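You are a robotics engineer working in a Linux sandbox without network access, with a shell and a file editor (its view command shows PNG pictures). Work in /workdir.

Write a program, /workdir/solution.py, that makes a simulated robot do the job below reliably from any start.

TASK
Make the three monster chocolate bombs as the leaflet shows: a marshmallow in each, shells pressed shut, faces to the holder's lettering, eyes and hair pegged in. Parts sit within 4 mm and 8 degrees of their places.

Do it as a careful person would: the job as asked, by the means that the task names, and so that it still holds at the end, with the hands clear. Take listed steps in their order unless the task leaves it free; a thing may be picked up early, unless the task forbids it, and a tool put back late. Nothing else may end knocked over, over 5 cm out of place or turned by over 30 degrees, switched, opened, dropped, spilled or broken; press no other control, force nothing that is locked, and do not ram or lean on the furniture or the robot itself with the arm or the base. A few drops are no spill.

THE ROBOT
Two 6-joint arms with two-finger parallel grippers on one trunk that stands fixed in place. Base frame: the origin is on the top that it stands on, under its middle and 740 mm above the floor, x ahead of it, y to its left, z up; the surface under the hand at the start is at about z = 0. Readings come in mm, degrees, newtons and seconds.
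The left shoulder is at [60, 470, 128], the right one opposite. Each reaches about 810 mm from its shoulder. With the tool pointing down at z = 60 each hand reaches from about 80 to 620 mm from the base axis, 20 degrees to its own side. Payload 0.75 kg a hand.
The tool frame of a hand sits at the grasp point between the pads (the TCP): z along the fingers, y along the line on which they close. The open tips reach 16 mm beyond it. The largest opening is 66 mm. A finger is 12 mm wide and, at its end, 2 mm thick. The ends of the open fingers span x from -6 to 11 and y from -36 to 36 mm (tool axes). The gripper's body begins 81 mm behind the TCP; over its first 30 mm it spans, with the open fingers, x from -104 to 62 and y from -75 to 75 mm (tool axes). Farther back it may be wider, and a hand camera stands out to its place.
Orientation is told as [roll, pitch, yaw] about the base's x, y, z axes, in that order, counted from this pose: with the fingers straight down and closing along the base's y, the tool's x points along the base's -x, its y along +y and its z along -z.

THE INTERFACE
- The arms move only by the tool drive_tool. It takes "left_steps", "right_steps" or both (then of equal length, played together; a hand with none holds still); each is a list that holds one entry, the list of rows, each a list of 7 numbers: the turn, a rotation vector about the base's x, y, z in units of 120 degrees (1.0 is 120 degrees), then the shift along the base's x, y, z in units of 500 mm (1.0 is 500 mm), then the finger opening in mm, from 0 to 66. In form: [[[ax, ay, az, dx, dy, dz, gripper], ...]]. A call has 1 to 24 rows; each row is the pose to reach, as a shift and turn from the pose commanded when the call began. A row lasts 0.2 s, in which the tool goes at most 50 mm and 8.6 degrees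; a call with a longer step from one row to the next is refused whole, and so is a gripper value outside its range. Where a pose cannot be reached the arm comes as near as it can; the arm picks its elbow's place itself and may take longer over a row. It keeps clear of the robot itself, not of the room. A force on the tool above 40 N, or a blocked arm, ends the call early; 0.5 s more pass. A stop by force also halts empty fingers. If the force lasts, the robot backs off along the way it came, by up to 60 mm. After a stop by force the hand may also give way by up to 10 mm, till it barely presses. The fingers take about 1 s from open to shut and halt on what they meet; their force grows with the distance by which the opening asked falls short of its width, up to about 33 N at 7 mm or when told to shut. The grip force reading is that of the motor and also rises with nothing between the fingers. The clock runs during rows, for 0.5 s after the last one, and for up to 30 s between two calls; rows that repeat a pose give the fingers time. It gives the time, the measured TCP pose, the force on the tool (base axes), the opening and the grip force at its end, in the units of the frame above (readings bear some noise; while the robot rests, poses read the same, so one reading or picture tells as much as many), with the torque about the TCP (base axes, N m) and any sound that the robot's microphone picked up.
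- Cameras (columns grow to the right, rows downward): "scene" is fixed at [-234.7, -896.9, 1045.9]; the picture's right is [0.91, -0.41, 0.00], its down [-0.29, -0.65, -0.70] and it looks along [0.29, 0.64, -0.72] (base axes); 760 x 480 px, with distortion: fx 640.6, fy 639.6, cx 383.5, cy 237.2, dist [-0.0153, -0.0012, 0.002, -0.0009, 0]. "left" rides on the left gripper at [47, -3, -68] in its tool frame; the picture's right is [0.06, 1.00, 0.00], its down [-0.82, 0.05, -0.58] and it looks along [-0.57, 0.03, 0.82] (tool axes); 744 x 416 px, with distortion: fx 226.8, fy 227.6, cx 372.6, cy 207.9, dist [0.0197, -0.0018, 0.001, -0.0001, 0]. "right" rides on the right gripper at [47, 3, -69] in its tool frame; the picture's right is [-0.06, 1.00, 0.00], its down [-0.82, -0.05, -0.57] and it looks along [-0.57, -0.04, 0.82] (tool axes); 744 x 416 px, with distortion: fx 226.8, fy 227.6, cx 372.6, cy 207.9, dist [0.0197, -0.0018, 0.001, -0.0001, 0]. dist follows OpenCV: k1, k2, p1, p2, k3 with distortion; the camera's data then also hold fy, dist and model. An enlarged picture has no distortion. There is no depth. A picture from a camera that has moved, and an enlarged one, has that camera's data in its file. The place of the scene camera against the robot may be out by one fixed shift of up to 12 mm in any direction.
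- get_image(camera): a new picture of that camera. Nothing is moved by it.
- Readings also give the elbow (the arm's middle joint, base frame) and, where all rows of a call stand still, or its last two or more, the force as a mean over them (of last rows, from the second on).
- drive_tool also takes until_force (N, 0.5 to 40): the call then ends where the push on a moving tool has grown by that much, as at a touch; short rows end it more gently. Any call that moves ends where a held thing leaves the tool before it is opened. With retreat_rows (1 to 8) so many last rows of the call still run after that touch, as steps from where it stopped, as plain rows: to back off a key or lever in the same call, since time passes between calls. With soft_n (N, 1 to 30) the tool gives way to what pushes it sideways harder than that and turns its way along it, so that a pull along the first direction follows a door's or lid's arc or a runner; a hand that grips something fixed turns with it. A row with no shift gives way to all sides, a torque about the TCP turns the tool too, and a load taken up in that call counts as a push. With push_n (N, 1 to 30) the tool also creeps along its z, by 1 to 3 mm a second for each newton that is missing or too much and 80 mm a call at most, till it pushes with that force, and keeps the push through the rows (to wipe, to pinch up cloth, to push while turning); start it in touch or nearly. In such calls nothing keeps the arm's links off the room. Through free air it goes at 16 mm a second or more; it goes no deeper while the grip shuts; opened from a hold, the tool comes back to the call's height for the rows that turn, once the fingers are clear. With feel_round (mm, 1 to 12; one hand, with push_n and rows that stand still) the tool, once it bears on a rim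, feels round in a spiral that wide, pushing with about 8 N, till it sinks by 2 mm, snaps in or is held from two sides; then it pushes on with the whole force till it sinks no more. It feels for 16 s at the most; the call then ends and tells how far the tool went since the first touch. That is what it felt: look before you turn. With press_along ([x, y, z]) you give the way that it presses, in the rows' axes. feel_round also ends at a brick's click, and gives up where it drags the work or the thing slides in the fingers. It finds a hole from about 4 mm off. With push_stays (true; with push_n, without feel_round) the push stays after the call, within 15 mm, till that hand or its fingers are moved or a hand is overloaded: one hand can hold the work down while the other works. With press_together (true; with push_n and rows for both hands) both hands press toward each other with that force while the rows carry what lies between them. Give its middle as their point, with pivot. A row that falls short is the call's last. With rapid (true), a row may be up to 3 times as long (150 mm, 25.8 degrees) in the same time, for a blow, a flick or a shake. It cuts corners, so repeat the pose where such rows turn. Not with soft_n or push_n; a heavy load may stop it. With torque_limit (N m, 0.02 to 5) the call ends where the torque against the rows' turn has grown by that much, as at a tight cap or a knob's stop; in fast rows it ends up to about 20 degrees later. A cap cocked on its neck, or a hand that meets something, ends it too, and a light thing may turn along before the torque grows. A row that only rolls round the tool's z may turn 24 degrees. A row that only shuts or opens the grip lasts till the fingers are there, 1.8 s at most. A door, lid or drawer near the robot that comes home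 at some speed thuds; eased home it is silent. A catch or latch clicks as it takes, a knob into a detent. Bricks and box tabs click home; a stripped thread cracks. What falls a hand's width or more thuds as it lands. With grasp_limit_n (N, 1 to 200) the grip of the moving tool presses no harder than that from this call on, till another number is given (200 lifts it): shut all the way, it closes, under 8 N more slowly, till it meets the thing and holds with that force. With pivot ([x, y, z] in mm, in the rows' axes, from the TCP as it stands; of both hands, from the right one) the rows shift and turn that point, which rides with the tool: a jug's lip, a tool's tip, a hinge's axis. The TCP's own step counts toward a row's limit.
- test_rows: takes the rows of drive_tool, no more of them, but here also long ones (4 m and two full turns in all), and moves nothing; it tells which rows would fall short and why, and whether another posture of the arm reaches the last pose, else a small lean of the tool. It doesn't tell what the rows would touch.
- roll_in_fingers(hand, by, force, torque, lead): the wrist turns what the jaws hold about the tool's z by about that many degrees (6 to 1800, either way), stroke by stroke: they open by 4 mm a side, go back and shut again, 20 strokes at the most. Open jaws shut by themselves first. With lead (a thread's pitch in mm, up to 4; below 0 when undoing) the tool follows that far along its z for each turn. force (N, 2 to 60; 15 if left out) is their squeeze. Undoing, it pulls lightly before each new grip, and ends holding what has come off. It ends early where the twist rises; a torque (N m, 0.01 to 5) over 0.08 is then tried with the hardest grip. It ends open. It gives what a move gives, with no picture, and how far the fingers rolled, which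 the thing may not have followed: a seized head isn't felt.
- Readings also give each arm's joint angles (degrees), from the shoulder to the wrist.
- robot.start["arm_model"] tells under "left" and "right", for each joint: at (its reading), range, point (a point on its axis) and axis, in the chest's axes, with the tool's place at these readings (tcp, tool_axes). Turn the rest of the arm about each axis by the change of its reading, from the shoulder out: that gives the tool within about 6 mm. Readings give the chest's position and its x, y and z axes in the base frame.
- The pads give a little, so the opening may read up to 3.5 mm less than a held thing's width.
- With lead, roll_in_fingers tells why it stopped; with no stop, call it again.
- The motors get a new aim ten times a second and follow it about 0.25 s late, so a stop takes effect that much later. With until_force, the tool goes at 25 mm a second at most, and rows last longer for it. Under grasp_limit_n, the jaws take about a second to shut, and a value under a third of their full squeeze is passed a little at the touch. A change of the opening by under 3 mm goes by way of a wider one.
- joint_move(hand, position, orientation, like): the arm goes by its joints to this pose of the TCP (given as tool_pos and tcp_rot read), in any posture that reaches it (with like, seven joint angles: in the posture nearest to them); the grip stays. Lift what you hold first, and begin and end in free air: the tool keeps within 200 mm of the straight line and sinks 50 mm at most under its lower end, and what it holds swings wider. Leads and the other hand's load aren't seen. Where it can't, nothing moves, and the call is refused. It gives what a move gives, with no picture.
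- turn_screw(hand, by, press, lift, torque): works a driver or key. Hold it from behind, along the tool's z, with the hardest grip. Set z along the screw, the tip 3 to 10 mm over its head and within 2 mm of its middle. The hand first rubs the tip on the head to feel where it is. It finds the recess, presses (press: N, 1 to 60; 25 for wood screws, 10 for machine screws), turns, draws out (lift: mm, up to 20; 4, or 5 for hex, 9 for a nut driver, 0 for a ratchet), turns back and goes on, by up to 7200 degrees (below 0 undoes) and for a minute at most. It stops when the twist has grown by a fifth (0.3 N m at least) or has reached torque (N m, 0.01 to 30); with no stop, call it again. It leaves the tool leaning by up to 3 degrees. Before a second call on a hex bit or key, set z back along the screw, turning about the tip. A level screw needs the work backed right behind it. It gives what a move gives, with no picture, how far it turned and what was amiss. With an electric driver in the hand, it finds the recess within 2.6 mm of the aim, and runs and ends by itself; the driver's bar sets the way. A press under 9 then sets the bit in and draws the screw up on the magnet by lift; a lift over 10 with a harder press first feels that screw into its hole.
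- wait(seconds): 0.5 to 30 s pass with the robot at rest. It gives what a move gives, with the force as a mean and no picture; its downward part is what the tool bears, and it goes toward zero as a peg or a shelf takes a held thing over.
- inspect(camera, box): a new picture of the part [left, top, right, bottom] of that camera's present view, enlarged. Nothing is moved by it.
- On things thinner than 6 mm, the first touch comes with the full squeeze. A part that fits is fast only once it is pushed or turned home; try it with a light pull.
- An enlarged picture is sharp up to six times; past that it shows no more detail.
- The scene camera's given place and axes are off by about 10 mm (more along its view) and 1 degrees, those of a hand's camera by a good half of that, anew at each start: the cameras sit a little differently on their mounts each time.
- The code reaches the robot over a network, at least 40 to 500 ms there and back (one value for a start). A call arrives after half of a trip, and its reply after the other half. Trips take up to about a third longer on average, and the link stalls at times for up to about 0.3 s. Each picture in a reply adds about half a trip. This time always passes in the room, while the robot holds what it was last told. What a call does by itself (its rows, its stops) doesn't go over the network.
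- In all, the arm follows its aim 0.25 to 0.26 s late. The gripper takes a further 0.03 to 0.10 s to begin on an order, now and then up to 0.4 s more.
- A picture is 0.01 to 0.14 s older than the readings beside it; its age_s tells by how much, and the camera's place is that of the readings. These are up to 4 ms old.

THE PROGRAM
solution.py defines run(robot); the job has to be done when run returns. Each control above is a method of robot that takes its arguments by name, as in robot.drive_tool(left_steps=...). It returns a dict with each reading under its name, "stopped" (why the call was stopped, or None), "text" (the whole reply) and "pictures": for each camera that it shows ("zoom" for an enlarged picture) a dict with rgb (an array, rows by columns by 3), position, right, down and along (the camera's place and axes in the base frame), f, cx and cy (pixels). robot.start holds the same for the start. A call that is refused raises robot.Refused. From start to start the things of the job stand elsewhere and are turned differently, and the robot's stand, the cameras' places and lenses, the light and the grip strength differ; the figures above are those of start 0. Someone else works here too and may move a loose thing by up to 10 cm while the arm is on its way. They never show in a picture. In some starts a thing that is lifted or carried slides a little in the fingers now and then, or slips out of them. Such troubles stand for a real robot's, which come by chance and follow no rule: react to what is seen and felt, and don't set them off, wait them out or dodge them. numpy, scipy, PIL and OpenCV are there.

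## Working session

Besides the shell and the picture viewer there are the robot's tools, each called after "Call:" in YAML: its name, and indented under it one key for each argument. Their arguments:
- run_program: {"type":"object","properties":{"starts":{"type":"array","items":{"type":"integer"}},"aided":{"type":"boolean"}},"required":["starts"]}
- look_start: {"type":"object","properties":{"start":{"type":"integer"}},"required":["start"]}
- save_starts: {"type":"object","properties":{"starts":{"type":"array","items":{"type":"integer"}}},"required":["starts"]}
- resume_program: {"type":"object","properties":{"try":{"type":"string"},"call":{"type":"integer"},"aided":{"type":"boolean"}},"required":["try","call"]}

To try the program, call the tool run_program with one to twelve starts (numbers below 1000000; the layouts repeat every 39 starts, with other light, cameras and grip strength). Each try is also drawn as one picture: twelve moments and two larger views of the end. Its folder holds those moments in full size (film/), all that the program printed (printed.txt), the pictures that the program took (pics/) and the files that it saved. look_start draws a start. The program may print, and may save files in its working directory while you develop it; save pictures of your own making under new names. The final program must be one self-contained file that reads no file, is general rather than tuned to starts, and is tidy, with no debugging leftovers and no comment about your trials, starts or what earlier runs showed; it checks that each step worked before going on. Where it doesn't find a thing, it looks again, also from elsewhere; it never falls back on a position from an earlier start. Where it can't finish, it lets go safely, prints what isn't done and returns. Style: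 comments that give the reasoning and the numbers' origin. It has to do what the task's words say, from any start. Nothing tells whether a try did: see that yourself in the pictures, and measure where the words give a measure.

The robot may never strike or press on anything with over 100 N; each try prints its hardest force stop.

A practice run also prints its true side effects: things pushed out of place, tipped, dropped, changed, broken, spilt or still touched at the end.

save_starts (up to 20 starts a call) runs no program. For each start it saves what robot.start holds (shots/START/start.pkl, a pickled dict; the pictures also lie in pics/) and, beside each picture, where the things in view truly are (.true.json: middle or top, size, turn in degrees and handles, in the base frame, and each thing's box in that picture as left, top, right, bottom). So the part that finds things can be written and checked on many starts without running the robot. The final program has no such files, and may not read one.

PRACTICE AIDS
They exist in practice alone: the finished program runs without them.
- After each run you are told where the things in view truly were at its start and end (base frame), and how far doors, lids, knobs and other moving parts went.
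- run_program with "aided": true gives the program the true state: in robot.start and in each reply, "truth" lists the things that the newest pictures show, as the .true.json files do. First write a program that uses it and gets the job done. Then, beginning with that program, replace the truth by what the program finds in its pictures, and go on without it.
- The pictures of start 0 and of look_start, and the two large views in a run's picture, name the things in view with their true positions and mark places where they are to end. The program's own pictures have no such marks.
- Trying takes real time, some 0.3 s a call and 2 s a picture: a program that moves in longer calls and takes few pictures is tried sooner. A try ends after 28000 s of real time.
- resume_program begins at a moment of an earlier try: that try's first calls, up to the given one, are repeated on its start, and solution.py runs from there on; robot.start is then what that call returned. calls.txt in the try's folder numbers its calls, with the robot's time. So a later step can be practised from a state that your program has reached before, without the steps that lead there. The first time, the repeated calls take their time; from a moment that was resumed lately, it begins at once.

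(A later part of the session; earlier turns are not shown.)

View /workdir/v/s1.png

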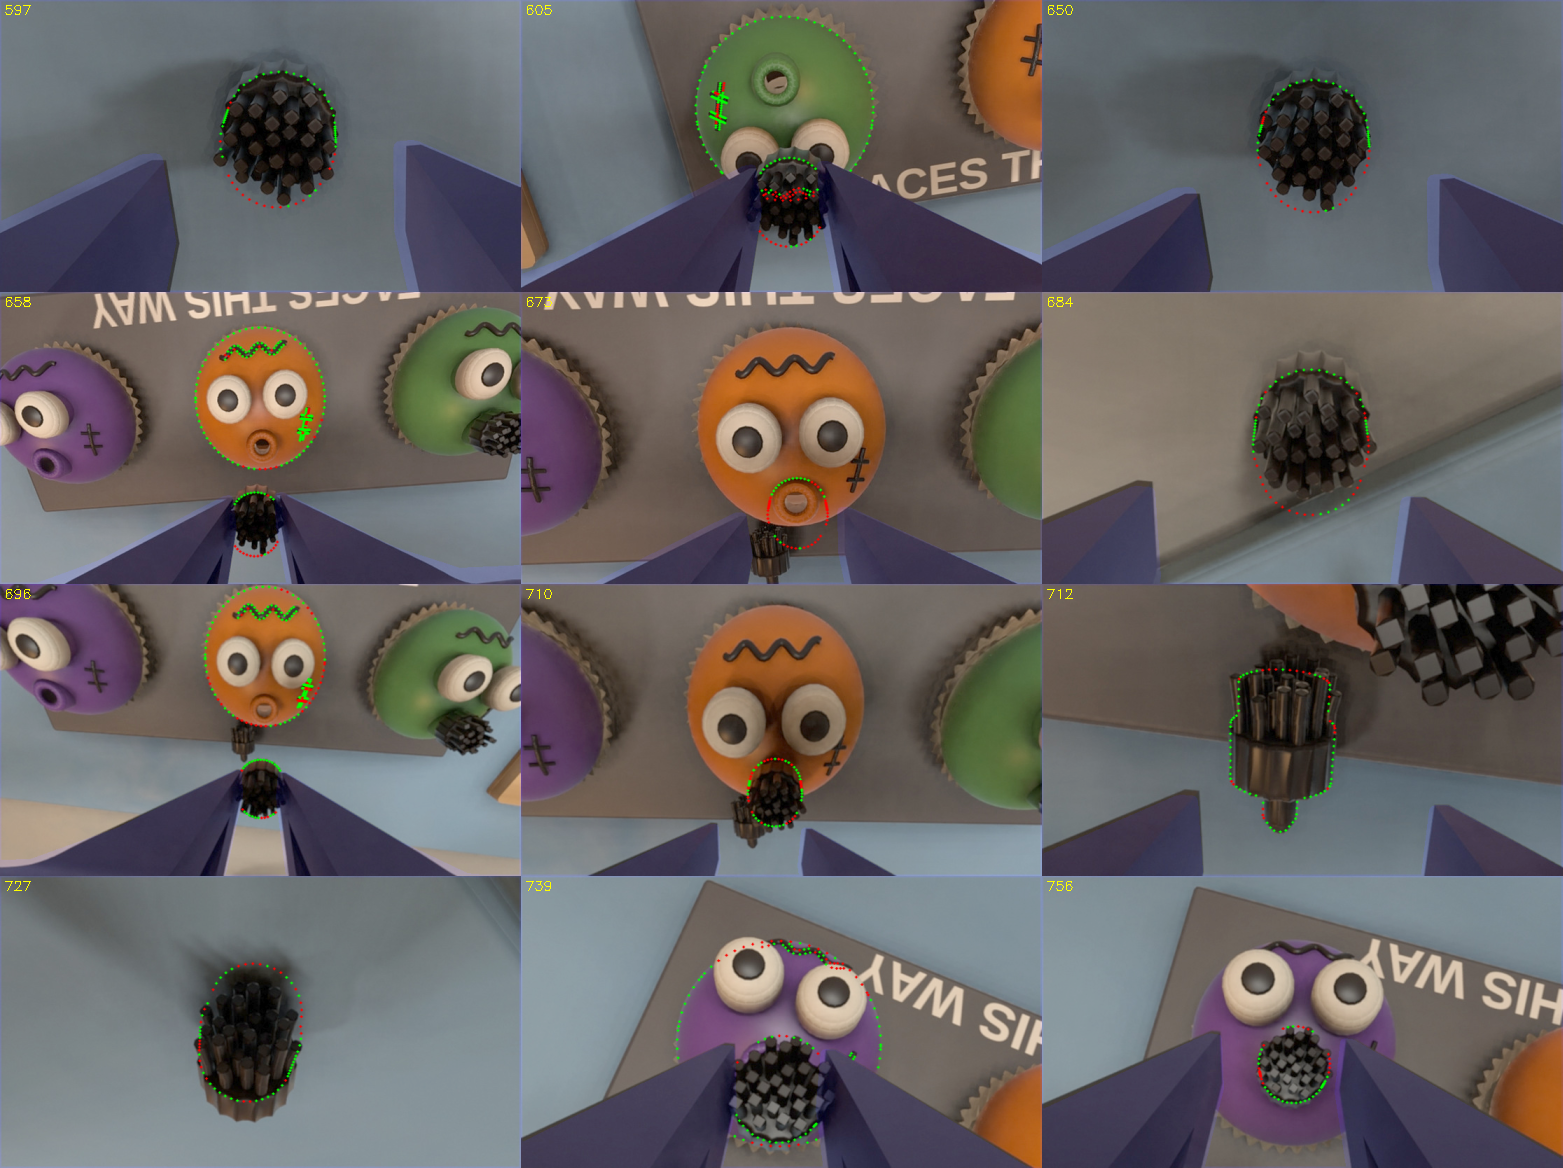

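```bash
cd /workdir; ls; wc -l src/*; cat mk.sh; cat src/a_geom.py src/b_arm.py
```

```text
bench13.pkl
body.py
dl.py
ed.py
exp
fake.py
fing.py
hold.py
hold2.py
hold3.py
kin.py
lib0.py
lib1.py
lv.py
mk.sh
nt.sh
pics
runs
sheet.py
shots
show.py
solution.py
src
st2.py
start0
stats.py
t1.py
t10.py
t11.py
t12.py
t13.py
t14.py
t15.py
t16.py
t17.py
t18.py
t19.py
t2.py
t20.py
t21.py
t22.py
t23.py
t24.py
t25.py
t26.py
t27.py
t28.py
t3.py
t4.py
t5.py
t6.py
t7.py
t8.py
t9.py
v
vis0.py
  111 src/a_geom.py
  223 src/b_arm.py
  234 src/c_view.py
  138 src/d_shapes.py
   90 src/dev_log.py
  148 src/e_calib.py
   62 src/f_world.py
  159 src/g_find.py
  186 src/h_plan.py
  356 src/i_job.py
 1707 total
#!/bin/bash
cd /workdir; cat src/[a-z]_*.py $([ "$1" = final ] || echo src/dev_log.py) $2 > solution.py; python3 -c "import ast;ast.parse(open('solution.py').read())"; wc -l solution.py
"""Builds three monster chocolate bombs with two soft arms and their hand cameras.

Lengths are in mm, angles in degrees, forces in N. A pose is a 4 x 4 matrix in the base frame.
"""
from collections import namedtuple

import cv2
import numpy as np
from scipy.optimize import least_squares
from scipy.spatial.transform import Rotation

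X, Y, Z = np.eye(3)


class Trouble(Exception):
    """A step did not work out; the caller may look again and retry it."""


# ---------------------------------------------------------------- geometry

def norm(v):
    return np.linalg.norm(v, axis=-1)


def unit(v):
    return np.asarray(v, float) / np.maximum(norm(v), 1e-9)[..., None]


def angle(a, b):
    return np.degrees(np.arccos(np.clip((unit(a) * unit(b)).sum(-1), -1, 1)))


def wrap(degrees):
    return (degrees + 180) % 360 - 180


def shift(p):
    """The pose(s) that only move by p."""
    p = np.asarray(p, float)
    T = np.broadcast_to(np.eye(4), p.shape[:-1] + (4, 4)).copy()
    T[..., :3, 3] = p
    return T


def turn(axis, degrees=1.0):
    """The pose(s) that only turn, by the rotation vector axis * degrees."""
    v = np.radians(np.asarray(degrees, float)[..., None] * axis)
    T = shift(0 * v)
    T[..., :3, :3] = Rotation.from_rotvec(v.reshape(-1, 3)).as_matrix().reshape(v.shape + (3,))
    return T


def inverse(T):
    return np.linalg.inv(T)


def place(T):
    return T[..., :3, 3]


def axis_of(T):
    return T[..., :3, 2]


def apply(T, points):
    """Points (n x 3) given in the frame(s) T, told in the outer frame."""
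    return np.asarray(points, float) @ np.swapaxes(T[..., :3, :3], -1, -2) + T[..., None, :3, 3]


def rotation_between(A, B):
    return Rotation.from_matrix(B[..., :3, :3] @ np.swapaxes(A[..., :3, :3], -1, -2)).as_rotvec(degrees=True)


def twist_between(A, B):
    return np.r_[place(B) - place(A), rotation_between(A, B)]


def leverage(levers, normals):
    """How far points move along their normals per mm of shift and per degree of turn."""
    return np.c_[normals, np.radians(np.cross(levers, normals))]


def nudged(T, twist):
    """T moved by twist[:3] and turned about its own origin by twist[3:], both in base axes."""
    return shift(place(T) + twist[:3]) @ turn(twist[3:]) @ shift(-place(T)) @ T


def tipped_to(T, direction):
    """T turned about its origin, the shortest way, till its z runs along direction."""
    hinge = np.cross(axis_of(T), direction)
    hinge = unit(hinge) if norm(hinge) > 1e-6 else T[:3, 0]
    return nudged(T, np.r_[0, 0, 0, hinge * angle(axis_of(T), direction)])


def heading(v):
    return np.degrees(np.arctan2(v[..., 1], v[..., 0]))


def downward(yaw, pitch=0.0):
    """Tool turn with the fingers down; a positive pitch swings the camera over them."""
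    return turn(Z, yaw) @ turn(Y, np.add(pitch, 180))


def ring(radius, height, count=48, centre=(0, 0)):
    a = np.arange(count) * 2 * np.pi / count
    return np.c_[centre[0] + radius * np.cos(a), centre[1] + radius * np.sin(a), np.full(count, height)]


def grid(*axes):
    return np.stack(np.meshgrid(*axes, indexing='ij'), -1).reshape(-1, len(axes)).astype(float)


# ---------------------------------------------------------------- the arms

# Link lengths as robot.start["arm_model"] gives them.
UPPER_ARM = np.array([59.5, 0, 300])
FOREARM = 300.0
WRIST_TO_TCP = 199.85
# Joint ranges less room for lag; elbow and wrist also stay off their stretched positions.
JOINT_LOW = np.array([-150, -98, 14, -120, 14, -166])
JOINT_HIGH = np.array([150, 65, 165, 120, 120, 166])
# Measured on the arm: degrees that a joint yields per N m, and that friction holds it back.
COMPLIANCE = np.array([0.6, 0.2, 0.2, 1.0, 0.8, 1.0])
FRICTION = np.array([0.2, 0.5, 0.42, 0.13, 0.17, 0.3])
SAG_SHARE = 0.7
OPEN = 66.0
# The middle of the fingers' ends in the tool frame, as the hand camera shows them.
TIP = np.array([3.5, 0, 16.0])


class Chain:
    """Kinematics of one arm. A posture is its six joint angles; the third of the seven read is fixed."""

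    def __init__(self, hand):
        self.side = -1 if hand == 'left' else 1
        self.base = shift([60.0, -470.0 * self.side, 128.0])

    def frames(self, q):
        """The frames of the six joints and of the tool, for one or many postures."""
        q = np.moveaxis(np.asarray(q, float), -1, 0)
        steps = (self.base @ turn(Z, self.side * q[0]), turn(Y, q[1]),
                 shift(UPPER_ARM) @ turn(Y, q[2]), shift(FOREARM * Z) @ turn(Z, self.side * q[3]),
                 turn(Y, q[4]), turn(Z, self.side * q[5]), shift(WRIST_TO_TCP * Z))
        frames = [steps[0]]
        for step in steps[1:]:
            frames.append(frames[-1] @ step)
        return frames

    def forward(self, q):
        return self.frames(q)[-1]

    def solve(self, T):
        """The elbow-up posture(s) for tool pose(s) T; NaN where out of reach."""
        T = inverse(self.base) @ T
        wrist = place(T) - WRIST_TO_TCP * axis_of(T)
        span, upper = norm(wrist), norm(UPPER_ARM)
        waist, slope = heading(wrist), angle(wrist, Z)
        with np.errstate(invalid='ignore'):
            at_shoulder = np.degrees(np.arccos((upper**2 + span**2 - FOREARM**2) / (2 * upper * span)))
            at_wrist = np.degrees(np.arccos((FOREARM**2 + span**2 - upper**2) / (2 * FOREARM * span)))
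        lift, fore = slope - at_shoulder - angle(UPPER_ARM, Z), slope + at_wrist
        M = turn(Y, -np.nan_to_num(fore)) @ turn(Z, -waist) @ T
        return np.stack([self.side * waist, lift, fore - lift, self.side * heading(axis_of(M)),
                         angle(axis_of(M), Z), self.side * heading(M[..., 2, :2] * [-1, 1])], -1)

    def leeway(self, q):
        """Degrees to the nearest joint limit; below 0 where the posture is not to be had."""
        return np.nan_to_num(np.minimum(q - JOINT_LOW, JOINT_HIGH - q).min(-1), nan=-99)

    def jacobian(self, q, point=None):
        """Shift of a point (default: the TCP) and turn of the tool per degree of each joint."""
        frames = self.frames(q)
        point = place(frames[-1]) if point is None else point
        axes = np.array([F[:3, 1] if j in (1, 2, 4) else self.side * F[:3, 2] for j, F in enumerate(frames[:6])])
        levers = point - np.array([place(F) for F in frames[:6]])
        return np.c_[np.radians(np.cross(axes, levers)), axes].T

    def give(self, q, point, force):
        """Degrees by which each joint yields to a force at a point."""
        return COMPLIANCE * (np.degrees(self.jacobian(q, point)[:3].T) @ force) / 1000

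    def sag(self, q):
        """Yield under the weights of upper arm, forearm and hand (N, fitted to the readings)."""
        frames = self.frames(q)
        weights = ((1, 0.7 * UPPER_ARM, 8), (2, 170 * Z, 8.3), (5, [-15, 0, 75], 8.8))
        return SAG_SHARE * sum(self.give(q, apply(frames[j], [at])[0], -weight * Z) * (np.arange(6) <= j)
                               for j, at, weight in weights)


class Arm(Chain):
    """The true arm, with moves that allow for its sag and friction.

    self.told is the arm that the readings describe; the true one differs by its joints' zero
    errors, the place of its base and the mount of its camera, which are all calibrated.
    """

    def __init__(self, robot, hand):
        super().__init__(hand)
        self.robot, self.hand, self.told = robot, hand, Chain(hand)
        self.zero_error = np.zeros(6)
        self.take(robot.start)
        self.told_mount = inverse(self.told.forward(self.read)) @ camera_pose(robot.start['pictures'][hand])
        self.mount = self.finger_mount = self.told_mount
        self.opening = float(np.clip(self.gap, 0, OPEN))
        self.aim = self.read - self.sag(self.read)
        self.bias, self.lead = np.zeros((2, 6))
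        self.lens = robot.start['pictures'][hand]

    def take(self, reply):
        """Keep the readings. The TCP's place is read finer than the joints, so it refines them."""
        q = np.delete(reply[self.hand + '_joint angles'], 2)
        J = self.told.jacobian(q)[:3]
        miss = reply[self.hand + '_tool_pos'] - place(self.told.forward(q))
        self.read = q + J.T @ np.linalg.solve(J @ J.T + np.eye(3), miss)
        self.gap = reply[self.hand + '_finger_gap']
        self.force = np.array(reply.get(self.hand + '_mean force') or reply[self.hand + '_contact_force'])

    @property
    def joints(self):
        return self.read + self.zero_error

    @property
    def pose(self):
        return self.forward(self.joints)

    def send(self, aims, opening=None, **options):
        """Drive through postures of the motors' aim, 24 rows a call. True if nothing stopped it."""
        self.opening = self.opening if opening is None else float(np.clip(opening, 0, OPEN))
        for first in range(0, len(aims), 24):
            start, poses = self.told.forward(self.aim), self.told.forward(aims[first:first + 24])
            rows = np.c_[rotation_between(start, poses) / 120, (place(poses) - place(start)) / 500,
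                         np.full(len(poses), self.opening)]
            reply = self.robot.drive_tool(**{self.hand + '_steps': [rows.tolist()]}, **options)
            self.take(reply)
            self.aim = np.array(aims[first:first + 24][-1])
            if reply['stopped']:
                self.aim = self.read.copy()
                return False
        return True

    def rows_through(self, aims, pace):
        """Rows from the present aim through these aims, easing in and out.

        At pace 1 a row goes 46 mm or 8 degrees, just inside what the robot accepts.
        """
        corners = np.array([self.aim, *aims])
        fine = np.concatenate([np.linspace(a, b, 24) for a, b in zip(corners, corners[1:])])
        poses = self.forward(fine)
        steps = np.maximum(norm(np.diff(place(poses), axis=0)) / 46,
                           norm(rotation_between(poses[:-1], poses[1:])) / 8)
        along = np.r_[0, np.cumsum(steps + 1e-9)] / pace
        count = int(np.ceil(along[-1]))
        speeds = np.r_[0.5, np.ones(count - 1), 0.5, 0.2] if along[-1] > 0.6 else np.ones(1)
        stations = np.cumsum(speeds) / speeds.sum() * along[-1]
        return np.array([np.interp(stations, along, column) for column in fine.T]).T

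    def drive(self, postures, opening=None, pace=1.0, push=None, rest=1, **options):
        """Go through true postures. push is (point, force): what the tool is to exert at the end.

        Each joint is aimed ahead by its sag and by its friction in the direction it is to go.
        What is left over after a free move is learnt as a bias for the next one.
        """
        before, aims = self.read, []
        lead = np.clip(self.aim - self.read + self.sag(self.read) - self.bias, -FRICTION, FRICTION)
        for q in np.array(postures) - self.zero_error:
            travel = q - before
            lead = np.clip(lead + 12 * FRICTION * travel, -FRICTION, FRICTION)
            aims.append(q - self.sag(q) + lead + self.bias)
            before = q
        if push is not None:
            aims[-1] = aims[-1] + self.give(postures[-1], *push)
        rows, self.lead = self.rows_through(aims, pace), lead
        if not self.send(np.r_[rows, np.tile(rows[-1], (rest, 1))], opening, **options):
            return False
        if push is None:
            lag = self.aim - self.read + self.sag(self.read) - self.bias
            expected = np.where(abs(travel) > 0.2, lead, np.clip(lag, -FRICTION, FRICTION))
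            self.bias = np.clip(self.bias + 0.75 * (lag - expected), -4, 4)
        return True

    def posture_for(self, T, still):
        """The posture for tool pose T with some joints left as they are.

        The other joints make up for them at the fingertips, at the price of a slight turn.
        """
        q = self.solve(T)
        if self.leeway(q) < -4:
            raise Trouble('out of the ' + self.hand + " arm's reach")
        still = np.isin(np.arange(6), still) & (abs(self.joints - q) < 0.8)
        J = self.jacobian(q, apply(T, [TIP])[0]) * np.array([1, 1, 1, 0.3, 0.3, 0.3])[:, None]
        change = np.where(still, self.joints - q, 0)
        change[~still] = np.linalg.lstsq(J[:, ~still], -J @ change, rcond=None)[0]
        return q + change

    def miss(self, T):
        return apply(T, [TIP])[0] - apply(self.pose, [TIP])[0]

    def nudge(self, miss):
        """Make good a sideways miss of the fingertips with the wrist alone, which has the least friction."""
        wrist = [3, 4]
        J = self.jacobian(self.joints, apply(self.pose, [TIP])[0])[:2, wrist]
        change = np.zeros(6)
        change[wrist] = np.clip(np.linalg.solve(J.T @ J + 0.3 * np.eye(2), J.T @ miss[:2]), -1.5, 1.5)
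        turned = change * self.lead < 0
        ahead = np.where(turned, np.clip(6 * change, -1, 1) * FRICTION, 0)
        self.lead = self.lead + 2 * ahead
        return self.send([self.aim + change + ahead] * 2)

    def descend(self, T, tolerance):
        """Come down onto a pose in ever shorter steps, each making good the last one's error.

        Turning a big joint back costs twice its friction and is inexact, so the waist is left
        alone after the first step and the wrist does the last sideways millimetre.
        """
        for height, still, pace in ((13, [], 0.5), (4.5, [0, 5], 0.15), (0, [0, 5], 0.1)):
            if not self.drive([self.posture_for(shift(height * Z) @ T, still)], pace=pace):
                raise Trouble('the hand was stopped on its way down')
        for _ in range(4):
            miss = self.miss(T)
            if miss[2] < -1.3:
                self.drive([self.posture_for(T, [0, 5])], pace=0.1)
            elif norm(miss[:2]) > tolerance:
                self.nudge(miss)

    def grip(self, opening, **options):
        """Move only the fingers."""
        return self.send([self.aim] * 3, opening, **options)


def camera_pose(picture):
    T = shift(picture['position'])
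    T[:3, :3] = Rotation.from_matrix(np.transpose([picture[k] for k in ('right', 'down', 'along')])).as_matrix()
    return T
```

```bash
cd /workdir; cat src/c_view.py src/d_shapes.py
```

```text
# ---------------------------------------------------------------- pictures and edges

# Channels are weighted sums of log R, G, B, so brightness and colour cast only add a constant.
LIGHT = (0.33, 0.34, 0.33)
DARK = (-0.33, -0.34, -0.33)
WHITE = (1.4, 0, -0.4)
BLUE = (-1, 0, 1)
WARM = (1, 0, -1)
TINTS = {'green': (-1, 2, -1), 'orange': WARM, 'purple': (1, -2, 1)}
# A white part is lighter than the ground where lit and darker where shaded, so any change counts.
ANY = ((0.58, 0, 0), (0, 0.58, 0), (0, 0, 0.58))


def step_between(inner, outer, channel):
    return norm(inner - outer) if channel is ANY else inner - outer


def finger_section(back, gap):
    """Corners of the +y finger's cross-section, so far behind its 9.8 x 1.4 end, in the tool frame."""
    return TIP + np.array([[x, gap / 2 + y, -back] for x in (4.9 + 0.204 * back, -4.9 - 0.363 * back)
                           for y in (0.103 * back, 1.43 + 0.444 * back)])


def sample(image, pixels, method=cv2.INTER_LINEAR):
    """Values of an image at an array of pixel positions; 0 outside it."""
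    flat = np.clip(pixels, -9, 9999).astype(np.float32).reshape(-1, 2)
    padded = np.r_[flat, np.zeros((-len(flat) % 256 + 256, 2), np.float32)].reshape(-1, 256, 2)
    values = cv2.remap(image, padded, None, method)
    return values.reshape((-1,) + image.shape[2:])[:len(flat)].reshape(pixels.shape[:-1] + image.shape[2:])


class View:
    """A hand camera's picture, free of distortion, and the place that it was taken from."""

    def __init__(self, picture, arm):
        self.rgb, self.f = picture['rgb'], picture['f']
        self.centre = np.array([picture['cx'], picture['cy']])
        self.filled = np.pad(np.ones(np.subtract(self.rgb.shape[:2], 4), np.uint8), 2)
        if 'dist' in picture:
            lens, ideal = (np.array([[self.f, 0, picture['cx']], [0, fy, picture['cy']], [0, 0, 1]])
                           for fy in (picture['fy'], self.f))
            self.rgb, self.filled = (cv2.undistort(image, lens, np.array(picture['dist']), None, ideal)
                                     for image in (self.rgb, self.filled))
        # Free fingers stand where they were told to, which is surer than their reading.
        self.arm, self.gap = arm, arm.opening if abs(arm.gap - arm.opening) < 1.2 else arm.gap
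        self.read = arm.told.solve(camera_pose(picture) @ inverse(arm.told_mount))
        self.channels = {}
        self.locate()

    def locate(self):
        """Apply the arm's present calibration, and mask what its fingers hide."""
        self.tool = self.arm.forward(self.read + self.arm.zero_error)
        self.pose = self.tool @ self.arm.mount
        self.clear = self.filled.copy()
        # Behind its taper a finger swells toward the camera.
        root = grid([-30, 21], self.gap / 2 + np.array([3, 24]), [-36])
        knuckle = grid([-30, 31], self.gap / 2 + np.array([3, 60]), [-48, -62])
        for side in (1, -1):
            for piece in (np.r_[finger_section(0, self.gap), finger_section(48, self.gap)],
                          np.r_[finger_section(40, self.gap), root], np.r_[root, knuckle]):
                self.hide(apply(self.tool, piece * [1, side, 1]), 0.5)

    def hide(self, points, margin):
        """Mask the outline of a convex thing, widened by so many mm."""
        outline = cv2.convexHull(np.clip(self.project(points), -9999, 9999).astype(np.int32))
        cv2.fillConvexPoly(self.clear, outline, 0)
        cv2.polylines(self.clear, [outline], True, 0, int(2 * margin * self.f / 90) + 2)

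    def channel(self, weights):
        if weights not in self.channels:
            smooth = cv2.GaussianBlur(self.rgb.astype(np.float32), (0, 0), 0.6 + self.f / 1500)
            self.channels[weights] = np.log(smooth + 8) @ np.float32(weights)
        return self.channels[weights]

    def local(self, points):
        return (points - place(self.pose)) @ self.pose[:3, :3]

    def project(self, points):
        local = self.local(np.asarray(points, float))
        return local[..., :2] / np.maximum(local[..., 2:], 2) * self.f + self.centre

    def rays(self, pixels):
        flat = (np.asarray(pixels) - self.centre) / self.f
        return np.concatenate([flat, np.ones_like(flat[..., :1])], -1) @ self.pose[:3, :3].T

    def at_height(self, pixels, height):
        rays = self.rays(pixels)
        return place(self.pose) + rays * (height - self.pose[2, 3]) / np.minimum(rays[..., 2:], -1e-3)

    def sees(self, points):
        return sample(self.clear, self.project(points), cv2.INTER_NEAREST) > 0

    def values(self, weights, points):
        return sample(self.channel(weights), self.project(points))


class Edges:
    """Model points, each paired with the edge that a picture shows nearest to it.

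    An edge and the camera span a plane, on which the model point ought to lie. planes holds
    their normals in the camera's frame, so a misfit comes out in mm at the thing itself.
    """

    def __init__(self, view, T, points, outward, weights, channel, reach, mask=None):
        world = apply(T, points)
        pixels, depth = view.project(world), np.maximum(view.local(world)[:, 2], 2)
        spacing = np.maximum(reach * view.f / depth / 8, 0.5 + view.f / 2000)
        stations = np.arange(-10, 11)
        lines = pixels[:, None] + (spacing[:, None] * stations)[..., None] * outward[:, None]
        beside = (outward[:, ::-1] * [1, -1])[:, None] * (1 + view.f / 1000)
        profile = sum(sample(view.channel(channel), lines + k * beside) for k in (-1, 0, 1)) / 3
        shown = sample(view.clear if mask is None else mask, lines, cv2.INTER_NEAREST) > 0
        drop = step_between(profile[:, :-2], profile[:, 2:], channel) * shown[:, :-2] * shown[:, 2:]
        peak = (drop[:, 1:-1] >= drop[:, :-2]) & (drop[:, 1:-1] >= drop[:, 2:])
        nearness = np.exp(-0.5 * (stations[2:-2] * (spacing * depth / view.f)[:, None] / (0.7 * reach)) ** 2)
        best = np.argmax(np.sqrt(np.maximum(drop[:, 1:-1], 0)) * peak * nearness, 1)
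        before, at, after = (drop[np.arange(len(best)), best + k] for k in range(3))
        offset = best - 8 + np.clip((before - after) / np.minimum(2 * (before - 2 * at + after), -1e-9), -0.5, 0.5)
        found = (pixels + (offset * spacing)[:, None] * outward - view.centre) / view.f
        planes = np.c_[outward, -(outward * found).sum(1)]
        keep = shown[:, 8:13].all(1) & (depth > 15)
        self.view, self.points, self.planes = view, points[keep], unit(planes[keep])
        self.worth = weights[keep]
        # A step of 2 % in the channel is grain; from 8 % on it is a sure edge.
        self.weights = self.worth * np.clip((at[keep] - 0.02) / 0.06, 0, 1)

    def misfit(self, T, camera=None):
        camera = self.view.pose if camera is None else camera
        return (((apply(T, self.points) - place(camera)) @ camera[:3, :3]) * self.planes).sum(1)


def along_line(view, T, line, spacing):
    """Evenly spaced points of a model's polyline, with its left-hand normals in the picture."""
    pixels = view.project(apply(T, line))
    length = np.r_[0, np.cumsum(norm(np.diff(line, axis=0)) + 1e-9)]
    stations = np.arange(spacing / 2, length[-1], spacing)
    piece = np.searchsorted(length, stations) - 1
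    points = np.array([np.interp(stations, length, column) for column in line.T]).T
    return points, unit(np.diff(pixels, axis=0))[piece][:, ::-1] * [1, -1]


class Shape:
    """A thing as convex pieces, which give its outline, and marks drawn on it.

    A mark is (polyline, channel, weight, facing): seen from where facing points, the line runs
    clockwise round the area that is the stronger in that channel. With no facing it lies on a
    ball about the origin.
    """

    def __init__(self, pieces, channel, spacing, marks=(), trust=None):
        self.pieces, self.channel, self.spacing, self.marks = pieces, channel, spacing, marks
        self.trust = trust
        self.points = np.concatenate(pieces)

    def outline(self, view, T):
        hulls = [piece[cv2.convexHull(np.float32(view.project(apply(T, piece))), returnPoints=False)[:, 0]]
                 for piece in self.pieces]
        corners = [view.project(apply(T, hull)) for hull in hulls]
        found = []
        for i, hull in enumerate(hulls):
            points, outward = along_line(view, T, np.r_[hull, hull[:1]], self.spacing)
            pixels, free = view.project(apply(T, points)), np.ones(len(points), bool)
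            for other in corners[:i] + corners[i + 1:]:
                sides = unit(np.roll(other, -1, 0) - other)[:, ::-1] * [1, -1]
                free &= ((pixels[:, None] - other) * sides).sum(2).max(1) > 2
            found.append((points[free], outward[free]))
        return [np.concatenate(part) for part in zip(*found)]

    def lines(self, view, T):
        """The edges that this view should show: points, outward normals, weights and channel."""
        points, outward = self.outline(view, T)
        eye = apply(inverse(T), [place(view.pose)])[0]
        found = [(points, outward, np.ones(len(points)) if self.trust is None else self.trust(points, eye), self.channel)]
        for line, channel, weight, facing in self.marks:
            spacing = min(self.spacing, norm(np.diff(line, axis=0)).sum() / 20)
            points, outward = along_line(view, T, line, spacing)
            seen = angle(points if facing is None else facing, eye - points) < 72
            if seen.any():
                found.append((points[seen], outward[seen], np.full(seen.sum(), weight), channel))
        return found

    def edges(self, view, T, reach):
        return [Edges(view, T, *line, reach) for line in self.lines(view, T)]


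def fit(shape, T, views, reaches, spread, prior=None, slack=0.0):
    """Pull pose T onto the edges in the views. Returns the pose and the share of edges that agree.

    spread is how far the pose may plausibly lie from the prior (three shifts and three turns in
    base axes, or a 6 x 6 covariance). Each view before the last may be off by slack mm.
    """
    prior = T if prior is None else prior
    count = 6 + 3 * (len(views) - 1)
    stiffness = np.eye(count) / max(slack, 0.01) ** 2
    stiffness[:6, :6] = np.diag(1 / np.square(spread)) if np.ndim(spread) == 1 else np.linalg.inv(spread)
    offsets, agreement = np.zeros((len(views), 3)), 0.0
    for reach in reaches:
        found = [(i, edges) for i, view in enumerate(views) for edges in shape.edges(view, shift(offsets[i]) @ T, reach)]
        weights, worth = (np.concatenate([getattr(edges, name) for _, edges in found]) for name in ('weights', 'worth'))
        if weights.sum() < 6:
            return T, 0.0
        for _ in range(4):
            misfit = np.concatenate([edges.misfit(shift(offsets[i]) @ T) for i, edges in found])
            rows = []
            for i, edges in found:
                normals = edges.planes @ edges.view.pose[:3, :3].T
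                rows.append(np.c_[leverage(edges.points @ T[:3, :3].T, normals), np.kron(np.eye(len(views))[i, :-1], normals)])
            J = np.concatenate(rows)
            # An edge point is good to about 0.25 mm; those far from the rest count little.
            pull = weights / (1 + (misfit / (0.3 * reach)) ** 2) / (0.25**2 + (0.2 * reach) ** 2)
            state = np.r_[twist_between(prior, T), offsets[:-1].ravel()]
            step = -np.linalg.solve(J.T @ (J * pull[:, None]) + stiffness, J.T @ (pull * misfit) + stiffness @ state)
            T = nudged(T, step[:6])
            offsets[:-1] += step[6:].reshape(-1, 3)
        agreement = (weights / (1 + (misfit / (0.35 * reach)) ** 4)).sum() / worth.sum()
    return T, agreement



def contrast(shape, T, view, shifts, width):
    """For each shift of pose T: how strongly the picture steps across the model's edges.

    Returns the sum over the edge points in view and their count; width is the tolerance in mm.
    """
    total, count = np.zeros((2, len(shifts)))
    for points, outward, weights, channel in shape.lines(view, T):
        world = apply(T, points)
        across = outward * (width * view.f / np.maximum(view.local(world)[:, 2:], 15))
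        pixels = view.project(world + shifts[:, None])
        shown = weights * np.minimum(*(sample(view.clear, pixels + k * across, cv2.INTER_NEAREST) for k in (-1, 1)))
        step = step_between(*(sample(view.channel(channel), pixels + k * across) for k in (-1, 1)), channel)
        total, count = total + (np.tanh(step / 0.25) * shown).sum(1), count + shown.sum(1)
    return np.array([total, count])

# ---------------------------------------------------------------- the things, as measured from pictures

MAT_TOP = 12.0
SHELL = 27.5
CASE_PITCH = 85.0
# The leaflet's order, from the left as one reads the holder's lettering.
COLOURS = ('green', 'orange', 'purple')


def box(length, width, low, high):
    return grid([-length / 2, length / 2], [-width / 2, width / 2], [low, high])


def lathe(*profile, count=48, centre=(0, 0)):
    """Points of a round piece from its (radius, height) profile."""
    return np.concatenate([ring(radius, height, count, centre) for radius, height in profile])


def circle(radius, height, centre=(0, 0)):
    """A closed line round a disc that faces up."""
    points = ring(radius, height, 48, centre)[::-1]
    return np.r_[points, points[:1]]


def rectangle(length, width, height):
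    return np.array([[x * length / 2, y * width / 2, height] for x, y in ((1, 1), (1, -1), (-1, -1), (-1, 1), (1, 1))])


def slab(length, width, height, channel, spacing, marks=()):
    """A flat box, matched by its top. An edge with a side wall in view is the less sure one."""
    half = np.array([length, width]) / 2

    def trust(points, eye):
        on_edge = abs(points[:, :2]) > half - 0.01
        wall_shows = (on_edge & (np.sign(points[:, :2]) * eye[:2] > half)).any(1)
        return np.where(wall_shows, 0.15, 1.0)
    shape = Shape([box(length, width, 0, 0)], channel, spacing, marks, trust=trust)
    shape.size = np.array([length, width, height])
    return shape


# Holder: origin on top of its plate, x along the cases, the lettering on the -y side.
CASES = np.array([k * CASE_PITCH * X for k in (-1, 0, 1)])
HOLDER = slab(259.5, 99.3, 12, WARM, 7)
LETTERING = box(156, 19, 0, 0) - 41.5 * Y
BOARD_HOLES = grid([-48.2, 0, 48.2], [-42, 0, 42], [0])
BOARD = slab(137, 125.5, 13, WARM, 7, [(circle(2.5, 0, hole), DARK, 1.0, Z) for hole in BOARD_HOLES])
MAT = slab(327.3, 777.5, MAT_TOP, BLUE, 20)
# The leaflet is an A3 sheet that leans back; its origin is the middle of its lower edge.
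LEAFLET_LEAN = turn(Y, -61) @ shift([148.5, 0, 0])
LEAFLET = slab(297, 420, 6, LIGHT, 12)

# Parts: z runs along the axis as in the finished bomb. The origin is the foot, for a face its equator.
PEG_LENGTH = 8.0
PEG = lathe((1.2, 0), (2.5, 2), (2.5, 8), count=16)
EYE = Shape([lathe((7.1, 8), (7.45, 8.5), (7.45, 15), (5.5, 17)), PEG], ANY, 1.0,
            [(circle(3.5, 17.1), DARK, 1.0, Z)])
TUFT = Shape([lathe((7.3, 8), (7.3, 16)), lathe((6.2, 16), (6.2, 22)), PEG], DARK, 1.0,
             trust=lambda points, eye: np.where(points[:, 2] > 16.1, 0.3, 1.0))
MARSHMALLOW = Shape([lathe((9.2, 0), (10.5, 1.4), (10.9, 7), (10.9, 13), (10.5, 18.6), (9.2, 20))], ANY, 1.3)

BOWL_HEIGHT = 23.0
LIP = 5.0
# Where the pegs go, from a face's origin with x toward its mouth: two eyes and the hair.
SOCKETS = np.array([[4.3, 9.5, 28.4], [4.3, -9.5, 28.4], [-13.2, 0, 28.4]])


def on_dome(x, y):
    """The middle of a line of icing on a face, given as seen from above."""
    return np.c_[x, y, np.sqrt((SHELL + 0.8) ** 2 - x**2 - y**2)]


def stroke(line, half_width, weight):
    """The two edges of a dark line on a face, as marks."""
    side = half_width * unit(np.cross(np.gradient(line, axis=0), line))
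    return [(edge, DARK, weight, None) for edge in (line - side, (line + side)[::-1])]


MOUTH = on_dome(18.76 - 1.5 * np.cos(np.linspace(0, 5 * np.pi, 41)), np.linspace(11, -11, 41))
SCAR = on_dome(np.linspace(-13.9, -1.9, 9), np.linspace(-15.5, -18.5, 9))
STITCHES = [on_dome(np.linspace(x, x - 1.25, 4), np.linspace(y, y - 4.5, 4)) for x, y in ((-9.6, -14.45), (-4.55, -15.6))]


def dome(sign, height):
    return lathe(*[(np.sqrt(SHELL**2 - h**2), sign * h) for h in height * np.sin(np.radians(np.arange(0, 91, 7.5)))], count=72)


def bowl_shape(colour):
    return Shape([dome(-1, BOWL_HEIGHT) + BOWL_HEIGHT * Z], TINTS[colour], 2.5,
                 [(circle(24.5, BOWL_HEIGHT), DARK, 0.5, Z)])


def face_shape(colour):
    bosses = [lathe((5.6, 20), (5.6, z), count=24, centre=(x, y)) for x, y, z in SOCKETS]
    icing = stroke(MOUTH, 0.9, 1.0) + stroke(SCAR, 0.7, 0.6) + [mark for line in STITCHES for mark in stroke(line, 0.65, 0.15)]
    return Shape([dome(1, SHELL), *bosses], TINTS[colour], 2.5, icing)


DOMES = {colour: Shape([dome(1, SHELL)], TINTS[colour], 2.5) for colour in COLOURS}


def solid(radius, low, high, centre=(0, 0), hollow=0.0, rounding=0.0):
    """An upright cylinder, tube or ball for the clearance checks."""
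    inner = hollow or -radius
    return np.array([*centre, (low + high) / 2, (radius + inner) / 2, (radius - inner) / 2, (high - low) / 2, rounding])


class Kind:
    """What the program knows of one sort of part.

    family is what it looks like from afar; rests are the tilts at which it can lie. grip gives
    the height at which the fingers cross its axis when they come from above it, at 45, 90 and
    135 degrees, and from its foot; force is the squeeze.
    """

    def __init__(self, name, family, shape, width, solids, rests, grip, force):
        self.name, self.family, self.shape, self.width, self.solids = name, family, shape, width, solids
        self.rests, self.grip, self.force = rests, grip, force
        self.faced = name.endswith('face shell')
        self.usual = 0.68 if family == 'dark' else 0.85
        self.foot, self.top = min(s[2] - s[5] for s in solids), shape.points[:, 2].max()
        self.middle = (self.foot + self.top) / 2 * Z
        self.bounds = lathe((width / 2 + 2, self.foot - 1), (width / 2 + 2, self.top + 1), count=12)


EYES = Kind('eye', 'white', EYE, 15, [solid(7.5, 8, 18), solid(2.5, 0, 8)],
            (0, 52, 90, 123, 180), (11.7, 13.5, 11.5, 10, 12), 30)
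TUFTS = Kind('hair tuft', 'dark', TUFT, 15, [solid(7.5, 8, 23), solid(2.5, 0, 8)],
             (0, 52, 90, 180), (11.7, 13.5, 12.5, 12, 13), 30)
MARSHMALLOWS = Kind('marshmallow', 'white', MARSHMALLOW, 22, [solid(11, 0, 20)], (0, 90), (14, 14, 10, 6, 6), 10)
BOWLS = {colour: Kind(colour + ' bottom shell', colour, bowl_shape(colour), 55,
                      [solid(SHELL, 12, BOWL_HEIGHT, hollow=24), solid(24, 0, 12, hollow=18), solid(18, 0, 6)],
                      (0, 20, 35), (21, 24, 20, 20, 20), 12) for colour in COLOURS}
FACES = {colour: Kind(colour + ' face shell', colour, face_shape(colour), 55,
                      [solid(0, 0, 0, rounding=SHELL), solid(24, -LIP, 0)] + [solid(5.7, 20, z, (x, y)) for x, y, z in SOCKETS],
                      (0,), (4, 7, 4, 4, 4), 12) for colour in COLOURS}
KINDS = [*BOWLS.values(), MARSHMALLOWS, *FACES.values(), EYES, TUFTS]
```

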